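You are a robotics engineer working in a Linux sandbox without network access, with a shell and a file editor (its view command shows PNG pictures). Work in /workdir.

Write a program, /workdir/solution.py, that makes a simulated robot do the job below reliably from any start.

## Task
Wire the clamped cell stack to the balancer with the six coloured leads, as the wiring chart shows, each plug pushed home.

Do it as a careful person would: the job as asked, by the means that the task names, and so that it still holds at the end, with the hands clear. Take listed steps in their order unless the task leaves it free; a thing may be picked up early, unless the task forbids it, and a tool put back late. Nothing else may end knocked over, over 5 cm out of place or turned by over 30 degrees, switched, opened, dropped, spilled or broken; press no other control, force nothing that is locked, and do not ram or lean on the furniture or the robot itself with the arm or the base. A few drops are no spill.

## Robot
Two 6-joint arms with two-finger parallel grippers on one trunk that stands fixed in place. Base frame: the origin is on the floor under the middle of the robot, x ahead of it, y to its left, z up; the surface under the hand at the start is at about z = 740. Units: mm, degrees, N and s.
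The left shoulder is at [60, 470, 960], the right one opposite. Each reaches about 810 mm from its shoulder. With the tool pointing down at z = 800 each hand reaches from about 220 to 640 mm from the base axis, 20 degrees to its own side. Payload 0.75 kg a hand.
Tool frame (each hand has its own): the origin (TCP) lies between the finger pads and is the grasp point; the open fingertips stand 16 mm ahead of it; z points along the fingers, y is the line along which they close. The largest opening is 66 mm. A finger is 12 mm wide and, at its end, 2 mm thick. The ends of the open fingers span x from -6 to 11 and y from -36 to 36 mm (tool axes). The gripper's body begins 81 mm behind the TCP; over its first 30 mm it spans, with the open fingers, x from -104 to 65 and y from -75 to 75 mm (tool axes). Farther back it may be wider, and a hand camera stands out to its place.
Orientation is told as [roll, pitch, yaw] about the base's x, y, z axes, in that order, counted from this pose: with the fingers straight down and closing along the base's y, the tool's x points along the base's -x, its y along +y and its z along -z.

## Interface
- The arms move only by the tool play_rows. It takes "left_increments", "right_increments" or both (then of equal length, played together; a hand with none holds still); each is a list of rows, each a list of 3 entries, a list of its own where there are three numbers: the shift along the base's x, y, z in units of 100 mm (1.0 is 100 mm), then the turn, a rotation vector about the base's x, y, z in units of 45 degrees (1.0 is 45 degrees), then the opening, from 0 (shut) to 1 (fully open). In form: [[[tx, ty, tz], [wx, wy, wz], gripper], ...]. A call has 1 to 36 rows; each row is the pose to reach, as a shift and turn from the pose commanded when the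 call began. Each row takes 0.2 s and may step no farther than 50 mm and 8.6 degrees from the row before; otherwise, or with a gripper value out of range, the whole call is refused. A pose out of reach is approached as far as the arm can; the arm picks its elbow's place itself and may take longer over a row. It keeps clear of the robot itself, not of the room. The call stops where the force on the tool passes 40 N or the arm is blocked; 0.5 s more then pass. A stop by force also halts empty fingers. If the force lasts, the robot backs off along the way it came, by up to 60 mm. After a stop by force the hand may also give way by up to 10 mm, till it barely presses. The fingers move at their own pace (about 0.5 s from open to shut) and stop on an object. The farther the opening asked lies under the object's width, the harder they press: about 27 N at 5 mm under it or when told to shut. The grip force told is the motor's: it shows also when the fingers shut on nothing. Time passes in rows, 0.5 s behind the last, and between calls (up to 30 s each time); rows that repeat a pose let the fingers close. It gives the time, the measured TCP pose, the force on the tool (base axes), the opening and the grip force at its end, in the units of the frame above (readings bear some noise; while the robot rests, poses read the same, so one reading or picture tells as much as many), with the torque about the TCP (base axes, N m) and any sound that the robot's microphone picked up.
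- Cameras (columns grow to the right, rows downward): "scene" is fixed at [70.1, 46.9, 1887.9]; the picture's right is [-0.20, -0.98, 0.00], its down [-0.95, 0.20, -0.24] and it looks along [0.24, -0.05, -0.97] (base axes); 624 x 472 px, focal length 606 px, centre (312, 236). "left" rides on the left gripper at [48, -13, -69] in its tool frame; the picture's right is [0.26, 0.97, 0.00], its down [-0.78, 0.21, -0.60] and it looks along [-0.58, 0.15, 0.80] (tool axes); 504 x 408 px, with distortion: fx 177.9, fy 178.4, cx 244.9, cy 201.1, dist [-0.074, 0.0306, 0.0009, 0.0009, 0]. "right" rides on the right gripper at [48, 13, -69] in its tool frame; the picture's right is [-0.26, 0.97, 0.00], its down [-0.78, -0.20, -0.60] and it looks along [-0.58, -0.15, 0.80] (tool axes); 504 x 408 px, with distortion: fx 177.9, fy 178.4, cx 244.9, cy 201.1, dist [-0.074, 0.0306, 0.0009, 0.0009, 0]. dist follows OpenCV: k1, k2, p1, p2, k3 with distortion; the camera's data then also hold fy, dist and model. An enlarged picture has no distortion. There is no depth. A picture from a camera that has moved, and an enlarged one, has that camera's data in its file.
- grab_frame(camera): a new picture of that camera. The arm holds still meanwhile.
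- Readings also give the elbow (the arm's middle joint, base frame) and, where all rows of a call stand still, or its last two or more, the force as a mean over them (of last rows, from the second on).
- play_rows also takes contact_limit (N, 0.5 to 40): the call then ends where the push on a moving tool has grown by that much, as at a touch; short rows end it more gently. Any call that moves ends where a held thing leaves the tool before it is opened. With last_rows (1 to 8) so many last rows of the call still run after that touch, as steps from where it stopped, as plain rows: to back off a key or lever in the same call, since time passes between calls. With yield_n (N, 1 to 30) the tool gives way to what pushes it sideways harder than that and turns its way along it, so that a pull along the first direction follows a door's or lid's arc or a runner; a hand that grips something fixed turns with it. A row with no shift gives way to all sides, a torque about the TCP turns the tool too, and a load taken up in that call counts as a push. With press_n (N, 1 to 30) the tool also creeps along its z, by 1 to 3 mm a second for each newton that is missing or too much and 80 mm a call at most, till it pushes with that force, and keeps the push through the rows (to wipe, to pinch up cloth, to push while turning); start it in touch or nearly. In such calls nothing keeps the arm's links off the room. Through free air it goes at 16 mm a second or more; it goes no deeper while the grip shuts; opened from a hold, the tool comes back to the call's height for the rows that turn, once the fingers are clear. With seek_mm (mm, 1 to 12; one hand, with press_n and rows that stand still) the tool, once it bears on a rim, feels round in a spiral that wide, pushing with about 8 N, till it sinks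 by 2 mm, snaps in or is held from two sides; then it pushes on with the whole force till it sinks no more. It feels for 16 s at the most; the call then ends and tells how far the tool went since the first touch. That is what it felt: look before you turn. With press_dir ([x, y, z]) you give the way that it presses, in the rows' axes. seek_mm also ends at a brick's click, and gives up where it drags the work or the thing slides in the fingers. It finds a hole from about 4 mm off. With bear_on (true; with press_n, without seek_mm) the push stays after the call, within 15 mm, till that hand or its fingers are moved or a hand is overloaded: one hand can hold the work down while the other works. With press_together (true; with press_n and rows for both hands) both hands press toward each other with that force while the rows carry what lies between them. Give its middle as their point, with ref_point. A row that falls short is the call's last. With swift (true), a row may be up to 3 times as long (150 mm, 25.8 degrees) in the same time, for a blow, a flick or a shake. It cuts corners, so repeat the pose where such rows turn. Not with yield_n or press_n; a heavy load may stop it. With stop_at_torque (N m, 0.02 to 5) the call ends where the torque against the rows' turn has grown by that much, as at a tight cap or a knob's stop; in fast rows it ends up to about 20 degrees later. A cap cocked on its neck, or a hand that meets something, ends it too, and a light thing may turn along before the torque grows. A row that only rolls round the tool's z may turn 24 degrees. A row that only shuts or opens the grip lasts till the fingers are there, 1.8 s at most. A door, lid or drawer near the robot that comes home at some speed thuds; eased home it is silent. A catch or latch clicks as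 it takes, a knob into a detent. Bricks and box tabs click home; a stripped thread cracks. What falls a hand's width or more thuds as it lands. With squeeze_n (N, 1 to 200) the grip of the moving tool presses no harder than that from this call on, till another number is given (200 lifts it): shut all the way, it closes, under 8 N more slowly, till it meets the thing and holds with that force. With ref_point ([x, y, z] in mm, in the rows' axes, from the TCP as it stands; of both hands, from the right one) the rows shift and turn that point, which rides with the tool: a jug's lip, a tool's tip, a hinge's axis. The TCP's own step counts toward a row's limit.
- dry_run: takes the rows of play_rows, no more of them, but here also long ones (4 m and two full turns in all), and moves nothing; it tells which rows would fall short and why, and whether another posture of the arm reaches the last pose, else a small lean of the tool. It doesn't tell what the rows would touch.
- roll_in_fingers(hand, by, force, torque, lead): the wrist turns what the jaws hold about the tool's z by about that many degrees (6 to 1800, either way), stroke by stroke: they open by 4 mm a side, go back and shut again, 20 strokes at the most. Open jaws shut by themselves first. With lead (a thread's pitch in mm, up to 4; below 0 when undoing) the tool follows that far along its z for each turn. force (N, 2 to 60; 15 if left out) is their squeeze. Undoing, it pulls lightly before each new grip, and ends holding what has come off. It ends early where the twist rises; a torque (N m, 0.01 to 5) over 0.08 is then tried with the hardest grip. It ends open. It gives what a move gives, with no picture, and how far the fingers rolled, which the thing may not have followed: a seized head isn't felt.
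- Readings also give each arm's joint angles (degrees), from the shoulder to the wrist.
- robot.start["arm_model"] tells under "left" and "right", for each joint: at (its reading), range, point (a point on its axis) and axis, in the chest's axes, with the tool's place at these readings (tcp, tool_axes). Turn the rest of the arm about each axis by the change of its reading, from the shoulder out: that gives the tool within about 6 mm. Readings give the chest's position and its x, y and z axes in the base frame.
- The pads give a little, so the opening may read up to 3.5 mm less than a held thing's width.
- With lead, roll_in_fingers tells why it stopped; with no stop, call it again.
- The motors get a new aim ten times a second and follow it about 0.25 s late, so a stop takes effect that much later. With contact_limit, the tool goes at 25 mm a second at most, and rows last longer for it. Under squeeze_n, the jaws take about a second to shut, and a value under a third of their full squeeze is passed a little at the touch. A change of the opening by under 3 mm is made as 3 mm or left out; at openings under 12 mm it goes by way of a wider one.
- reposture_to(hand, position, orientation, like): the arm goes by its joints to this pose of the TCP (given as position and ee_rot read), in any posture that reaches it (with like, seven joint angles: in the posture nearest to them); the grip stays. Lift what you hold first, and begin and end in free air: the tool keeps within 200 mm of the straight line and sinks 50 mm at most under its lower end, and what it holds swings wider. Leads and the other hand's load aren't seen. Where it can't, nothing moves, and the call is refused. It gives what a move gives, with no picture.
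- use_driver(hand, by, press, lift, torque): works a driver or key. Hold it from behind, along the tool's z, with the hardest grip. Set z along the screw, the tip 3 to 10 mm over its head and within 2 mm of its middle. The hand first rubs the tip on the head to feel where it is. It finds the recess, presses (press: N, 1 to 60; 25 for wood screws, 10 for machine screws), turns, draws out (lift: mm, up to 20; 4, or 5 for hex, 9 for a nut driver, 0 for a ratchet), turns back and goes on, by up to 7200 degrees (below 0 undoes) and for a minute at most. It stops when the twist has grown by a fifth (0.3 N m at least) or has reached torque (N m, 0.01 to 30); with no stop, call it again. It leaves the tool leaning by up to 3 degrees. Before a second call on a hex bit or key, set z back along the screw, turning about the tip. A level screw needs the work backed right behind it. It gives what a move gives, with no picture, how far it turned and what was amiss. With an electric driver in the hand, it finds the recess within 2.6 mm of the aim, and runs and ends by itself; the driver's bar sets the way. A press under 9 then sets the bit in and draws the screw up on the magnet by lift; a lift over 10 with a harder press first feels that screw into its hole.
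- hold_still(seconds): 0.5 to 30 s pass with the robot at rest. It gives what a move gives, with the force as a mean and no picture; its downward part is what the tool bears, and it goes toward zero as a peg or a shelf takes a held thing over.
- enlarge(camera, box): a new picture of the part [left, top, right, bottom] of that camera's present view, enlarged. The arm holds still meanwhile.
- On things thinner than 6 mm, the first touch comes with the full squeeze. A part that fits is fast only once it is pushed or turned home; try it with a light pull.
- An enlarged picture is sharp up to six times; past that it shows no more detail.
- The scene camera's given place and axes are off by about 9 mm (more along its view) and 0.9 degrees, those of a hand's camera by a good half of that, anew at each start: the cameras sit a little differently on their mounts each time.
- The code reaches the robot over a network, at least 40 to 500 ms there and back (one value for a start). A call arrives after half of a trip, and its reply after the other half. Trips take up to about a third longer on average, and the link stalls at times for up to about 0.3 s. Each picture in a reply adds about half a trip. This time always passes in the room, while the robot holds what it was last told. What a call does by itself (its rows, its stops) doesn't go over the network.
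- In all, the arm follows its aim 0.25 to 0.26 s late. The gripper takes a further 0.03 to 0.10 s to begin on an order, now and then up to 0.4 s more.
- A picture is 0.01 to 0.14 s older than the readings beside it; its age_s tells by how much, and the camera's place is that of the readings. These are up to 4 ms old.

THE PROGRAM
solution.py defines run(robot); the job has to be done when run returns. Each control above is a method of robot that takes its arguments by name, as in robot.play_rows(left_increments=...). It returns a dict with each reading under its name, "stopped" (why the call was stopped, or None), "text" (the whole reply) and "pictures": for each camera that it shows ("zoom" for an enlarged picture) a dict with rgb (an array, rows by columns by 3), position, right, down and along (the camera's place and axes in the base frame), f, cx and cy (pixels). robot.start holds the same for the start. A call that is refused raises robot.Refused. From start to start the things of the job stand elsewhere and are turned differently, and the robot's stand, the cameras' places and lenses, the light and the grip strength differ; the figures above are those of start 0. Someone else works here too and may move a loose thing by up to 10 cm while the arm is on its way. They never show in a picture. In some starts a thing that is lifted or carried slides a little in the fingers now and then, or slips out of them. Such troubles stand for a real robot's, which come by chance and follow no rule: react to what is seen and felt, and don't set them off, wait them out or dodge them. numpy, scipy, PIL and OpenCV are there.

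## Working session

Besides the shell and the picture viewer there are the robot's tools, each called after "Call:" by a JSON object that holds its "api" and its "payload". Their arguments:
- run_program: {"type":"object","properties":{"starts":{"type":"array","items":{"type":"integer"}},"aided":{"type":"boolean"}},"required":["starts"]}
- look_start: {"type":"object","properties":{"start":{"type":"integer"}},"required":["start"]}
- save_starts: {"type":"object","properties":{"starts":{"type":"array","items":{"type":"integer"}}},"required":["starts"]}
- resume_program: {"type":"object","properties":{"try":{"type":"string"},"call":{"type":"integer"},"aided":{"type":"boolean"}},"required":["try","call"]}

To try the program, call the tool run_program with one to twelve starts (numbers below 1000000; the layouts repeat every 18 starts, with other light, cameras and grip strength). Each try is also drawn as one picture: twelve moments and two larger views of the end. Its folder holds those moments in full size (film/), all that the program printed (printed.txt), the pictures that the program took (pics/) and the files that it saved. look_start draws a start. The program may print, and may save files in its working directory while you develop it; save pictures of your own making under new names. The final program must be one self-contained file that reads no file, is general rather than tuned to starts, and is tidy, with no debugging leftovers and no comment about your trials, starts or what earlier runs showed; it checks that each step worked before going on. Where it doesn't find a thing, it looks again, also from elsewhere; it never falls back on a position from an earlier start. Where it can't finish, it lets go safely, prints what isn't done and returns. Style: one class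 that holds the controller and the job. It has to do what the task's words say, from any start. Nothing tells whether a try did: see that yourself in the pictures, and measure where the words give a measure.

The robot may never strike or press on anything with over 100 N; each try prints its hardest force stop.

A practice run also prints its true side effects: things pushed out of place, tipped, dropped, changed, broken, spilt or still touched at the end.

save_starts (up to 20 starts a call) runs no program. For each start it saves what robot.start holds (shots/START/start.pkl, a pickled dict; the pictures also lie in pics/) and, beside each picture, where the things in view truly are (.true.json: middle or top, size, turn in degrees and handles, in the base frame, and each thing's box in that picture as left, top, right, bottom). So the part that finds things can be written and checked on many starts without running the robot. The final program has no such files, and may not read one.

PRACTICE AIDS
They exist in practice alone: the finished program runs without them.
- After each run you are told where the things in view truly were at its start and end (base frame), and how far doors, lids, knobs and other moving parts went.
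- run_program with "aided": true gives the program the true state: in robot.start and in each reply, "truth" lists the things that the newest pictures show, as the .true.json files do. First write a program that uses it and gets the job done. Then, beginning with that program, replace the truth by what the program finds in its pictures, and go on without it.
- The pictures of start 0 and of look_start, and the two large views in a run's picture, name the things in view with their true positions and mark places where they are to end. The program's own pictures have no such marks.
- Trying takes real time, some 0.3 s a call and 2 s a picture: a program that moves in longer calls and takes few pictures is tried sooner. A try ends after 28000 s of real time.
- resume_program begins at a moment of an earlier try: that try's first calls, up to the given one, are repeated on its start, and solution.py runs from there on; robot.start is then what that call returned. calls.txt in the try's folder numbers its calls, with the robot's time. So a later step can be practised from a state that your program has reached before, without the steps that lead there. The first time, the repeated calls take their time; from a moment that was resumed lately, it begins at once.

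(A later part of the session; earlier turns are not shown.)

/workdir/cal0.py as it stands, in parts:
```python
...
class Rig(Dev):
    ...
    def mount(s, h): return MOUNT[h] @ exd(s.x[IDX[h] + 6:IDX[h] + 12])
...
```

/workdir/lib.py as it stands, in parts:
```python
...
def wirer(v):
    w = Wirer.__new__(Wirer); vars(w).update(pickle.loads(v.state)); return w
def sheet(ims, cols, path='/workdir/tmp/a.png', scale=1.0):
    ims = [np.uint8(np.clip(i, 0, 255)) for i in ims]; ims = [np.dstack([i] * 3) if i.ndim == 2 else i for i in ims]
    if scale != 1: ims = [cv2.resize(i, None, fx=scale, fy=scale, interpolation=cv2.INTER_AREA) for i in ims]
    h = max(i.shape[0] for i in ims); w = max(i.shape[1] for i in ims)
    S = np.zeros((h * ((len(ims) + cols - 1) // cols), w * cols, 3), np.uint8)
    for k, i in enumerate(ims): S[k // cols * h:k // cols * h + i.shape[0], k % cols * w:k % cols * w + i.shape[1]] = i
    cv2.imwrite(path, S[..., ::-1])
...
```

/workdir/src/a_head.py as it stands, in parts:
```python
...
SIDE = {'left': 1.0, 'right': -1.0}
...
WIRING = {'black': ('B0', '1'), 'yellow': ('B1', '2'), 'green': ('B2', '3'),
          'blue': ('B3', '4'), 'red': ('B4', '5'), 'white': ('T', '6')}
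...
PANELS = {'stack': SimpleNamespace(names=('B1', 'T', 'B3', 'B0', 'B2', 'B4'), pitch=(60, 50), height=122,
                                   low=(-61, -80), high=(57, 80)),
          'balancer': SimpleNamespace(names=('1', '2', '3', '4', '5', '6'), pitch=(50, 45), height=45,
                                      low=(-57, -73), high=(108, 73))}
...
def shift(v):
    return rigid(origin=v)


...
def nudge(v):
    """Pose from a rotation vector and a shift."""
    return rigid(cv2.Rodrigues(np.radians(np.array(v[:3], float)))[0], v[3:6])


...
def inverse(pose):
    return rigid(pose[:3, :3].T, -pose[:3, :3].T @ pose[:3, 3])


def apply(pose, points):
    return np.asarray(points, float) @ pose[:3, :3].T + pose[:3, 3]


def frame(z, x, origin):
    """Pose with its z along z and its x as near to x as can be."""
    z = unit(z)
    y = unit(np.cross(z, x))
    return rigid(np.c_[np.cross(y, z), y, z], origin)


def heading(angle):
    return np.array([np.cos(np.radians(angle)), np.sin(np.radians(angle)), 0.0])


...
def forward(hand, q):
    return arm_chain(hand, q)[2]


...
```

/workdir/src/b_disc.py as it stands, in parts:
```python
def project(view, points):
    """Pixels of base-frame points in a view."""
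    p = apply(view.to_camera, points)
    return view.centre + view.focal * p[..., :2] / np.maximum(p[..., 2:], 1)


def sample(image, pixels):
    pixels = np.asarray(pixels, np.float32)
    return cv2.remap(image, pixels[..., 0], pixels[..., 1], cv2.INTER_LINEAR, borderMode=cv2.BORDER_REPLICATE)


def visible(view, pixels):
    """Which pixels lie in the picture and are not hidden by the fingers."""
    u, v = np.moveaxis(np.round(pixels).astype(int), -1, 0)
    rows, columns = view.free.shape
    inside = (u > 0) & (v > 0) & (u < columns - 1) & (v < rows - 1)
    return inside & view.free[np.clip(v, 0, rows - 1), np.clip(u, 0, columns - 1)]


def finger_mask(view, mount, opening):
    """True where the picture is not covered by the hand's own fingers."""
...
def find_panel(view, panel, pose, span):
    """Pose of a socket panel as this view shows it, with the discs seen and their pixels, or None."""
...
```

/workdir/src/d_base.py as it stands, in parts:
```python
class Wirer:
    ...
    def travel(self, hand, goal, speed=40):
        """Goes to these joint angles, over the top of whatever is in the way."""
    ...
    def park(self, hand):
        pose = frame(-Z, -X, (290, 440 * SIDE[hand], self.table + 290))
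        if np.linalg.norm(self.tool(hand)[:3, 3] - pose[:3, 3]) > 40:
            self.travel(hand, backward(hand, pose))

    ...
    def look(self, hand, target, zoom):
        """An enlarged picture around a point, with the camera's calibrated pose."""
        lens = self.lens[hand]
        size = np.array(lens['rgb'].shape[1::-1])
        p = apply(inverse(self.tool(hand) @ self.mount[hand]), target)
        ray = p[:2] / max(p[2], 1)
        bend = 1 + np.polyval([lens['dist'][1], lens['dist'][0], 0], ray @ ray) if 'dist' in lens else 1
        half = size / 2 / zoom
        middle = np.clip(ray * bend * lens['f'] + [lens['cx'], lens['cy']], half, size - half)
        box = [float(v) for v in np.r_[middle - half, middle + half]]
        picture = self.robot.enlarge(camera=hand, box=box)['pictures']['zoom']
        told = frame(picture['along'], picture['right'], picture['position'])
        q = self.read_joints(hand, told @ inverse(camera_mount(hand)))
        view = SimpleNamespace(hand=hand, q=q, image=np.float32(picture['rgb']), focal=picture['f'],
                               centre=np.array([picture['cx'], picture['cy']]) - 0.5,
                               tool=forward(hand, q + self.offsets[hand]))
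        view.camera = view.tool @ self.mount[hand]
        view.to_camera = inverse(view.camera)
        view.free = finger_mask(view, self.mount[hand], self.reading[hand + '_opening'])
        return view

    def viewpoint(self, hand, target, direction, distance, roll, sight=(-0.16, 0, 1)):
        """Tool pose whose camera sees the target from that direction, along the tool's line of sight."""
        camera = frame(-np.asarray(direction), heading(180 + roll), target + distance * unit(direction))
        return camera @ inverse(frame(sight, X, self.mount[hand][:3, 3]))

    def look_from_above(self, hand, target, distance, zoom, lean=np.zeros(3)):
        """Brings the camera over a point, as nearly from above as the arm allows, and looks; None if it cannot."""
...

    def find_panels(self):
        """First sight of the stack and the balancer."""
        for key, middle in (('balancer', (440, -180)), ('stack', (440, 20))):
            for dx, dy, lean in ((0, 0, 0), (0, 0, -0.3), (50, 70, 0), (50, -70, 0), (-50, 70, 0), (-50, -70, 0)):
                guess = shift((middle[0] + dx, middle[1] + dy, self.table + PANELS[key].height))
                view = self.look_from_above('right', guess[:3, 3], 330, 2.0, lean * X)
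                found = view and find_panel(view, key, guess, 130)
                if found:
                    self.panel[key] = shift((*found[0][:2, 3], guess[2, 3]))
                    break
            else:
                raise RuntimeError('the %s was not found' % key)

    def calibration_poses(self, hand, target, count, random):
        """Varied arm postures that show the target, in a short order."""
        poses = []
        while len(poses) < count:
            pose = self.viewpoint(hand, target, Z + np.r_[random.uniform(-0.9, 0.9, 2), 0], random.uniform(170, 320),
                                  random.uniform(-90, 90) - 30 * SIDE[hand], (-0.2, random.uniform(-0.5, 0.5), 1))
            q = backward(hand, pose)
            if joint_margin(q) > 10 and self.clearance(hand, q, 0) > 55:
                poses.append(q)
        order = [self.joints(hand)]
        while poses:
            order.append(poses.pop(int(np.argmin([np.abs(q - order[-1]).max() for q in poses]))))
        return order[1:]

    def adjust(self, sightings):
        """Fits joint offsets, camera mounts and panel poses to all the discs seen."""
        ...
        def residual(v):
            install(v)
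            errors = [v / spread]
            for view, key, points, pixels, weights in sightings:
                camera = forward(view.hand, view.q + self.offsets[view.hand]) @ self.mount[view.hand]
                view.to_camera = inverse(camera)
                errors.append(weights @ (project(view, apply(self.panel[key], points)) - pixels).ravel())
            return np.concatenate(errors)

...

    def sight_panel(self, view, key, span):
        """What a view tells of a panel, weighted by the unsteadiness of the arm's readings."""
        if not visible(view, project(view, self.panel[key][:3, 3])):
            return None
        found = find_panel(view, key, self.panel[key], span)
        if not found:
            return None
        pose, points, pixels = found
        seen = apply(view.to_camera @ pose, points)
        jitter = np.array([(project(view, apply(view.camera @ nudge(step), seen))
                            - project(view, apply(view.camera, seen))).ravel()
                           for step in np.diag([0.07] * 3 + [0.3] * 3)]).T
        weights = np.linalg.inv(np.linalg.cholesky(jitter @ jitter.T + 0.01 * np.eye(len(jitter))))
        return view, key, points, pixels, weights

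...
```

View /workdir/tmp/a.png

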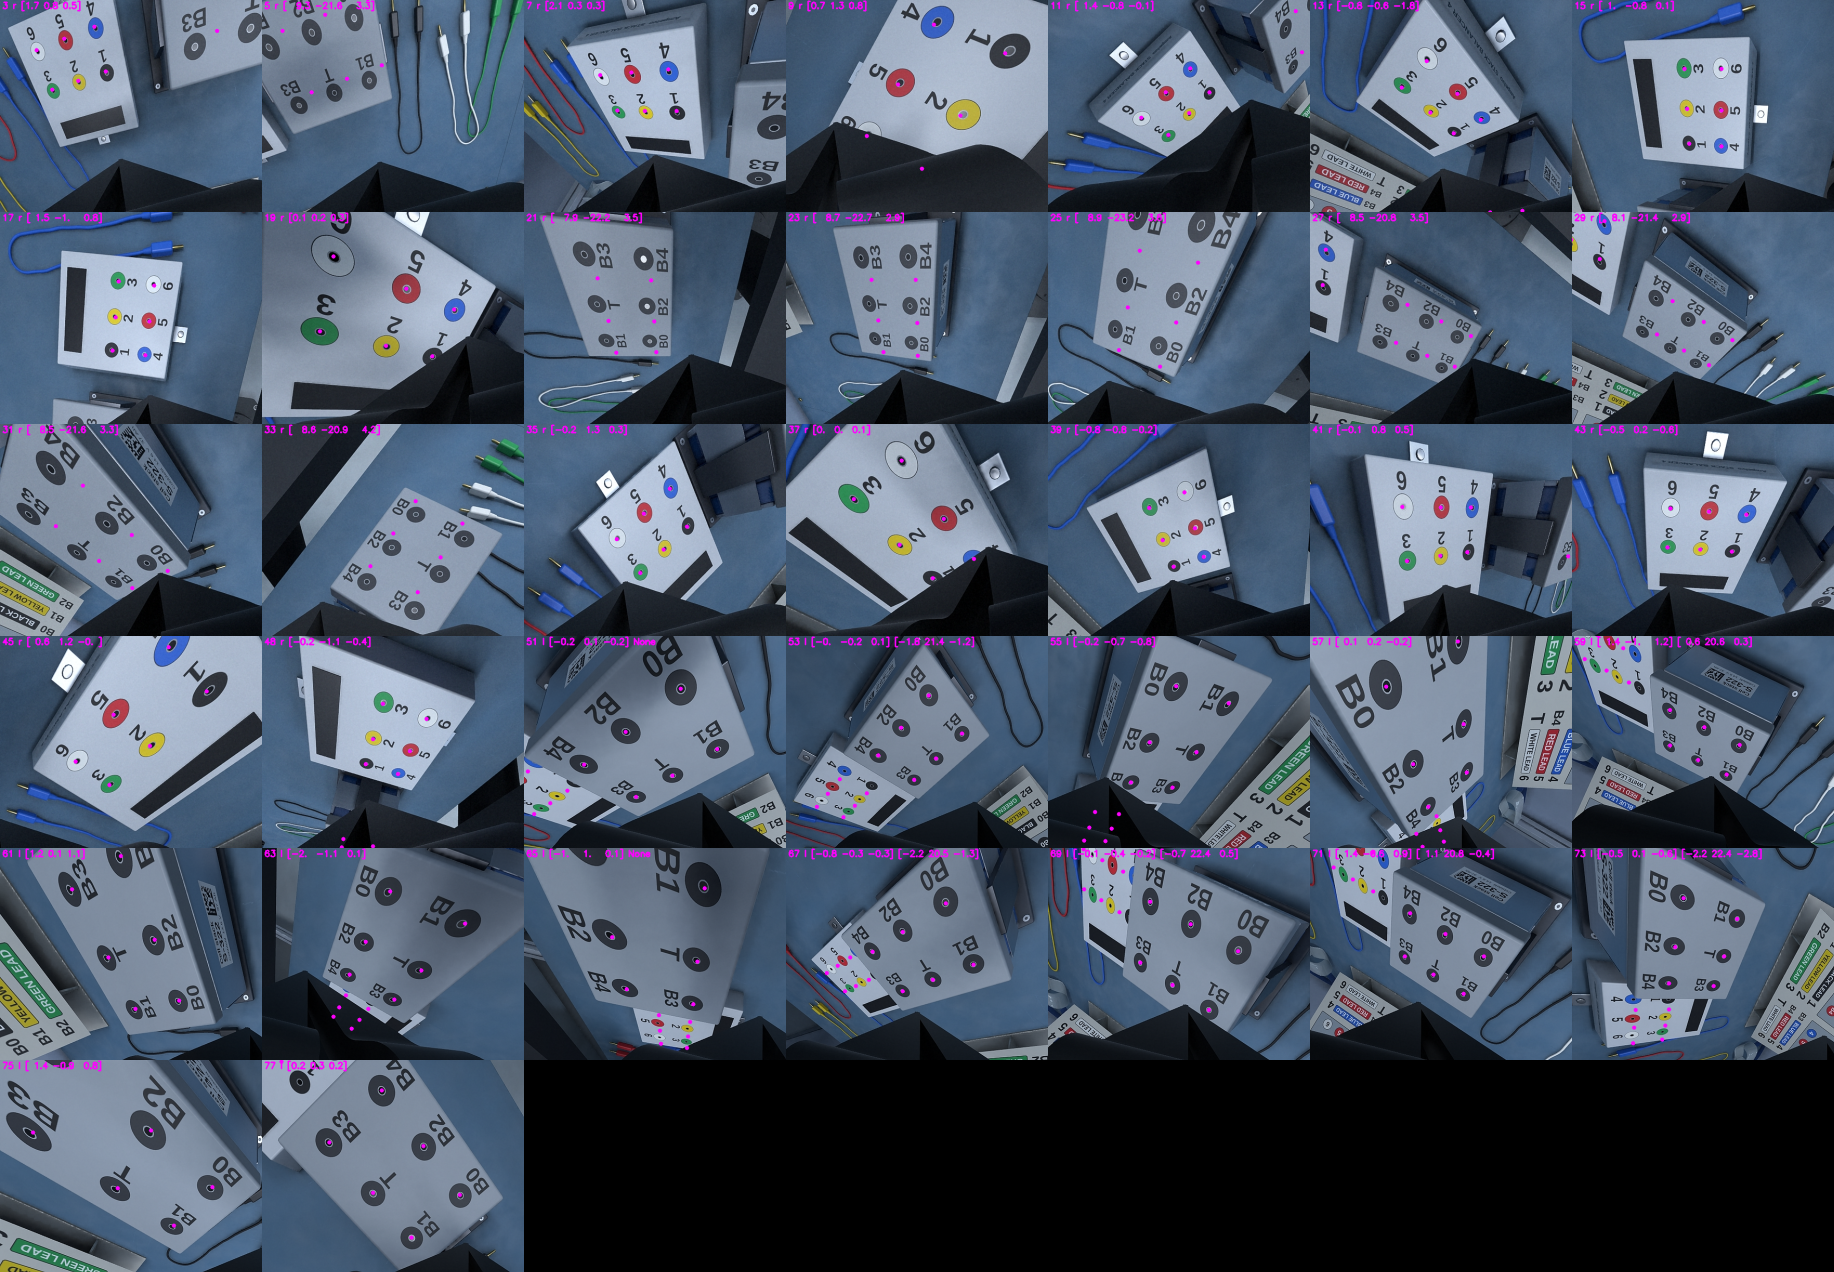

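```bash
cd /workdir && python3 - <<'EOF'
s = open('src/d_base.py').read()
old = s[s.index('    def find_panels(self):'):s.index('    def calibration_poses')]
new = '''    def find_panels(self):
        """First sight of the stack and the balancer; gives the views that showed them."""
        views = []
        for key, middle in (('balancer', (440, -190)), ('stack', (440, 10))):
            for dx, dy, lean in ((0, 0, 0), (0, -70, 0), (0, 70, 0), (0, 0, -0.3), (60, -100, -0.3), (-60, 100, 0.2)):
                guess = shift((middle[0] + dx, middle[1] + dy, self.table + PANELS[key].height))
                view = self.look_from_above('right', guess[:3, 3], 350, 1.8, lean * X)
                found = view and find_panel(view, key, guess, 130)
                if found and len(found[1]) >= 5:
                    self.panel[key] = shift((*found[0][:2, 3], guess[2, 3]))
                    views.append(view)
                    break
            else:
                raise RuntimeError('the %s was not found' % key)
        return views

'''
s = s.replace(old, new)
old = s[s.index('    def sight_panel(self'):]
new = '''    def sight_panels(self, view, span):
        """What a view tells of the panels, weighted by the unsteadiness of the arm's readings."""
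        self.place_camera(view)
        sightings = []
        for key, pose in self.panel.items():
            found = visible(view, project(view, pose[:3, 3])) and find_panel(view, key, pose, span)
            if not found or (span > 20 and len(found[1]) < 5):
                continue
            seen = apply(view.to_camera @ found[0], found[1])
            jitter = np.array([(project(view, apply(view.camera @ nudge(step), seen))
                                - project(view, apply(view.camera, seen))).ravel()
                               for step in np.diag([0.07] * 3 + [0.3] * 3)]).T
            weights = np.linalg.inv(np.linalg.cholesky(jitter @ jitter.T + 0.01 * np.eye(len(jitter))))
            sightings.append((view, key, found[1], found[2], weights))
        return sightings

    def calibrate(self):
        """Learns where the hands and their cameras truly are, from views of the socket panels."""
        self.park('left')
        views, random = self.find_panels(), np.random.default_rng(0)
        sightings = [s for view in views for s in self.sight_panels(view, 30)]
        for hand, targets in (('right', ('balancer', 'stack')), ('left', ('stack', 'stack'))):
            self.opening[hand], good = 0, 0
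            for target in targets * 3:
                for q in self.calibration_poses(hand, self.panel[target][:3, 3], 7, random):
                    self.travel(hand, q)
                    views.append(self.look(hand, self.panel[target][:3, 3], 2.2))
                    new = self.sight_panels(views[-1], 60 if good < 4 else 20)
                    sightings += new
                    good += bool(new)
                    if new and good in (1, 2, 4, 7):
                        self.adjust(sightings)
                if good >= 11:
                    break
            if good < 7:
                raise RuntimeError('the %s camera could not be calibrated' % hand)
            self.park(hand)
        self.adjust(sightings)
        self.adjust([s for view in views for s in self.sight_panels(view, 10)])

'''
s = s.replace(old, new)
s = s.replace('''                camera = forward(view.hand, view.q + self.offsets[view.hand]) @ self.mount[view.hand]
                view.to_camera = inverse(camera)
''', '''                self.place_camera(view)
''')
old = s[s.index("        view = SimpleNamespace(hand=hand"):s.index("    def viewpoint")]
new = '''        view = SimpleNamespace(hand=hand, q=q, image=np.float32(picture['rgb']), focal=picture['f'],
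                               centre=np.array([picture['cx'], picture['cy']]) - 0.5)
        view.free = finger_mask(view, self.mount[hand], self.reading[hand + '_opening'])
        self.place_camera(view)
        return view

    def place_camera(self, view):
        view.tool = forward(view.hand, view.q + self.offsets[view.hand])
        view.camera = view.tool @ self.mount[view.hand]
        view.to_camera = inverse(view.camera)

'''
s = s.replace(old, new)
open('src/d_base.py', 'w').write(s)
EOF
cat > m14.py <<'EOF'
from lib import *
import os
runs = sorted(os.path.basename(r) for r in glob.glob('runs/01[78]_*'))
rows = []; D = []
for r in runs:
    V = views(r); w = wirer(V[-1]); out = []
    for v in V[-4:]:
        gx, gy = np.mgrid[-100:100:6, -150:150:6]; px = project(v, np.stack([gx + v.target[0], gy + v.target[1], 0 * gx + 740], -1)); ok = visible(v, px)
        tab = np.median(sample(v.image, px)[ok], 0)
        for t in v.truth or []:
            if not t['name'].endswith('plug'): continue
            a = heading(t['yaw'] - 90); c = np.array(t['centre']); c[2] = 746.5
            T = frame(a, Z, c - 2 * a)
            if not visible(v, project(v, apply(T, [[0, 0, -30], [0, 0, 34]]))).all(): continue
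            gx, gy = np.mgrid[-36:42:.33, -14:14:.33]
            patch = sample(v.image, project(v, apply(T, np.stack([0 * gx, gy, gx], -1))))
            out.append(patch)
            col = np.median(patch[int(26 * 3):int(46 * 3), 32:52].reshape(-1, 3), 0)
            pp = patch[int(55 * 3):int(65 * 3), 30:54].reshape(-1, 3); k = np.log(pp[:, 0] + 5) - np.log(pp[:, 2] + 5); pin = pp[k >= np.percentile(k, 80)].mean(0)
            D.append((t['name'][:-5], tab, col, pin))
    rows += out[:8] + [np.zeros((10, 10, 3))] * (8 - len(out[:8]))
sheet(rows, 24, scale=.9)
f = lambda c, t: (lambda l: np.array([l[0] - l[1], l[2] - l[1], l[1]]))(np.log(c + 6) - np.log(t + 6))
print('table', np.percentile([d[1] for d in D], [0, 50, 100], axis=0))
for name in WIRING:
    F = np.array([f(d[2], d[1]) for d in D if d[0] == name]); G = np.array([f(d[3], d[1]) for d in D if d[0] == name])
    if len(F): print(name, len(F), np.percentile(F, [0, 10, 50, 90, 100], axis=0).T.round(2).tolist(), '\n     pin', np.percentile(G, [0, 50, 100], axis=0).T.round(2).tolist())
EOF
python3 m14.py
```

```text
table [[ 55.95  72.16  82.98]
 [ 71.73  92.37 114.44]
 [ 92.   117.98 146.3 ]]
black 18 [[0.03, 0.03, 0.23, 0.24, 0.24], [-0.17, -0.16, -0.14, -0.01, 0.01], [-1.21, -1.06, -0.45, -0.21, -0.11]] 
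     pin [[0.01, 0.26, 0.34], [-0.62, -0.45, -0.01], [-0.69, 0.02, 0.4]]
green 28 [[-0.82, -0.61, -0.39, 0.0, 0.05], [-0.69, -0.64, -0.56, -0.12, -0.02], [-0.27, -0.09, 0.37, 0.42, 0.43]] 
     pin [[0.02, 0.26, 0.31], [-0.54, -0.45, -0.0], [-0.4, 0.21, 0.47]]
blue 24 [[-0.58, -0.38, -0.14, -0.06, -0.03], [0.09, 0.22, 0.36, 0.53, 0.59], [-0.65, -0.6, -0.01, 0.29, 0.32]] 
     pin [[0.01, 0.27, 0.31], [-0.56, -0.47, 0.2], [-0.44, 0.14, 0.36]]
red 24 [[0.67, 0.75, 0.99, 1.2, 1.29], [-0.15, -0.15, -0.11, -0.02, 0.0], [-0.81, -0.62, -0.12, 0.02, 0.18]] 
     pin [[0.03, 0.28, 1.24], [-0.51, -0.24, -0.04], [-0.47, 0.02, 0.42]]
white 27 [[0.01, 0.13, 0.22, 0.23, 0.24], [-0.18, -0.18, -0.17, -0.09, -0.01], [-0.11, 0.2, 0.68, 0.78, 0.82]] 
     pin [[0.02, 0.28, 0.33], [-0.64, -0.45, -0.01], [-0.39, 0.14, 0.4]]
```

View /workdir/tmp/a.png

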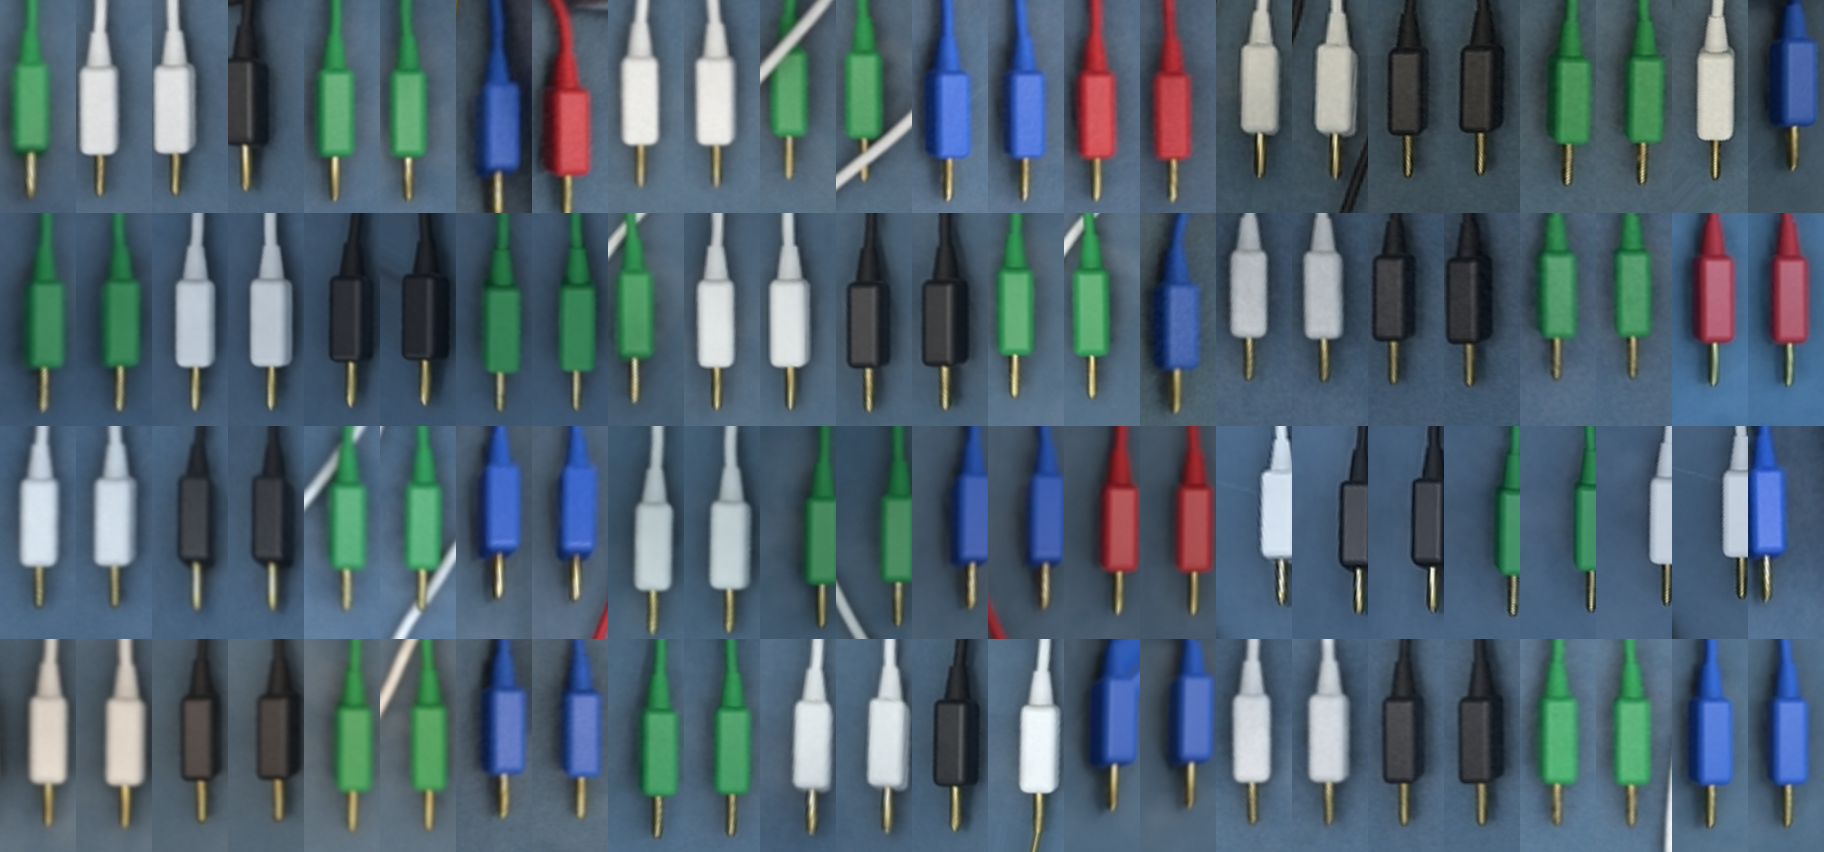

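```bash
cd /workdir && cat > m15.py <<'EOF'
from lib import *
import os
runs = sorted(os.path.basename(r) for r in glob.glob('runs/01[78]_*'))
ch = lambda c: np.array([np.log(c[0] / c[1]), np.log(c[2] / c[1])])
for r in runs:
    V = views(r); w = wirer(V[-1])
    for h in SIDE:
        R = {'stack': [], 'balancer': [], 'mat': []}
        for v in V:
            if v.hand != h: continue
            w.place_camera(v)
            if v.n > V[-5].n:
                gx, gy = np.mgrid[-100:100:6, -150:150:6]; px = project(v, np.stack([gx + v.target[0], gy + v.target[1], 0 * gx + 740], -1)); ok = visible(v, px)
                c = np.median(sample(v.image, px)[ok], 0); R['mat'].append(np.r_[ch(c), c[1]])
                continue
            for k in PANELS:
                if np.linalg.norm(v.target - w.panel[k][:3, 3]) > 40: continue
                gx, gy = np.mgrid[-40:40:4, -60:60:4]; px = project(v, apply(w.panel[k], np.stack([gx, gy, 0 * gx], -1))); ok = visible(v, px)
                c = np.median(sample(v.image, px)[ok], 0); R[k].append(np.r_[ch(c), c[1]])
        s = np.median(R['stack'], 0) * [1, 1, 0]
        print(r[4:], h[0], 'stack', np.median(R['stack'], 0), np.std(R['stack'], 0), 'mat-', np.mean(R['mat'], 0) - s, 'bal-', np.median(R['balancer'], 0) - s if R['balancer'] else '')
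EOF
python3 m15.py
```

```text
start1 l stack [ -0.04   0.06 145.31] [ 0.01  0.01 10.42] mat- [ -0.21   0.13 107.59] bal- 
start1 r stack [ -0.03   0.03 159.33] [0.   0.   8.44] mat- [-0.19  0.13 92.36] bal- [  0.02  -0.01 184.12]
start15 l stack [ -0.02   0.04 165.74] [ 0.    0.   11.18] mat- [ -0.21   0.12 111.65] bal- 
start15 r stack [ -0.01   0.05 173.25] [0.  0.  7.2] mat- [-0.19  0.14 98.48] bal- [  0.02  -0.02 217.68]
start0 l stack [ -0.03  -0.01 131.52] [ 0.01  0.01 10.23] mat- [-0.21  0.13 87.72] bal- 
start0 r stack [ -0.04  -0.   144.78] [0.   0.   4.65] mat- [-0.2   0.14 73.58] bal- [  0.02  -0.01 180.03]
start11 l stack [ -0.11   0.13 119.87] [0.   0.01 7.  ] mat- [-0.21  0.12 86.68] bal- 
start11 r stack [ -0.09   0.08 145.29] [ 0.    0.   10.24] mat- [-0.19  0.14 81.77] bal- [  0.03  -0.02 172.91]
start13 l stack [ -0.06   0.05 154.38] [ 0.01  0.01 11.21] mat- [ -0.21   0.13 107.43] bal- 
start13 r stack [ -0.04  -0.01 140.69] [0.   0.   4.43] mat- [-0.2   0.14 78.8 ] bal- [  0.02  -0.   156.78]
start17 l stack [ -0.06   0.08 136.27] [0.01 0.01 8.34] mat- [-0.21  0.13 94.67] bal- 
start17 r stack [ -0.23   0.16 183.52] [0.   0.   4.62] mat- [-0.21  0.13 98.57] bal- [  0.02  -0.02 215.23]
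start2 l stack [ -0.1    0.11 147.14] [0.   0.01 9.54] mat- [ -0.21   0.13 109.35] bal- 
start2 r stack [ -0.03   0.05 174.5 ] [0.  0.  7.4] mat- [-0.18  0.13 90.51] bal- [  0.02  -0.01 207.98]
start22 l stack [ -0.11   0.08 133.58] [ 0.01  0.01 10.69] mat- [-0.21  0.13 92.78] bal- 
start22 r stack [ -0.03   0.04 145.32] [0.   0.   5.33] mat- [-0.19  0.14 76.97] bal- [  0.02  -0.01 173.94]
start25 l stack [ -0.1    0.13 139.25] [0.01 0.01 9.15] mat- [-0.21  0.14 95.09] bal- 
start25 r stack [ -0.09   0.12 151.77] [0.   0.   6.15] mat- [-0.21  0.15 80.89] bal- [  0.02  -0.01 185.73]
start34 l stack [  0.03  -0.02 149.54] [0.   0.   9.48] mat- [ -0.2    0.12 107.05] bal- 
start34 r stack [  0.01   0.   147.75] [0.   0.   8.11] mat- [-0.19  0.13 87.  ] bal- [  0.02  -0.02 189.1 ]
start6 l stack [ -0.07   0.07 149.05] [0.01 0.   6.6 ] mat- [ -0.21   0.13 109.41] bal- 
start6 r stack [ -0.04   0.04 150.81] [0.   0.   4.29] mat- [-0.19  0.14 80.78] bal- [  0.02  -0.02 186.12]
start9 l stack [ -0.06   0.08 152.07] [0.   0.01 6.58] mat- [ -0.21   0.12 113.46] bal- 
start9 r stack [ -0.08   0.06 181.62] [0.   0.   8.88] mat- [-0.19  0.15 98.19] bal- [  0.02  -0.01 211.03]
```

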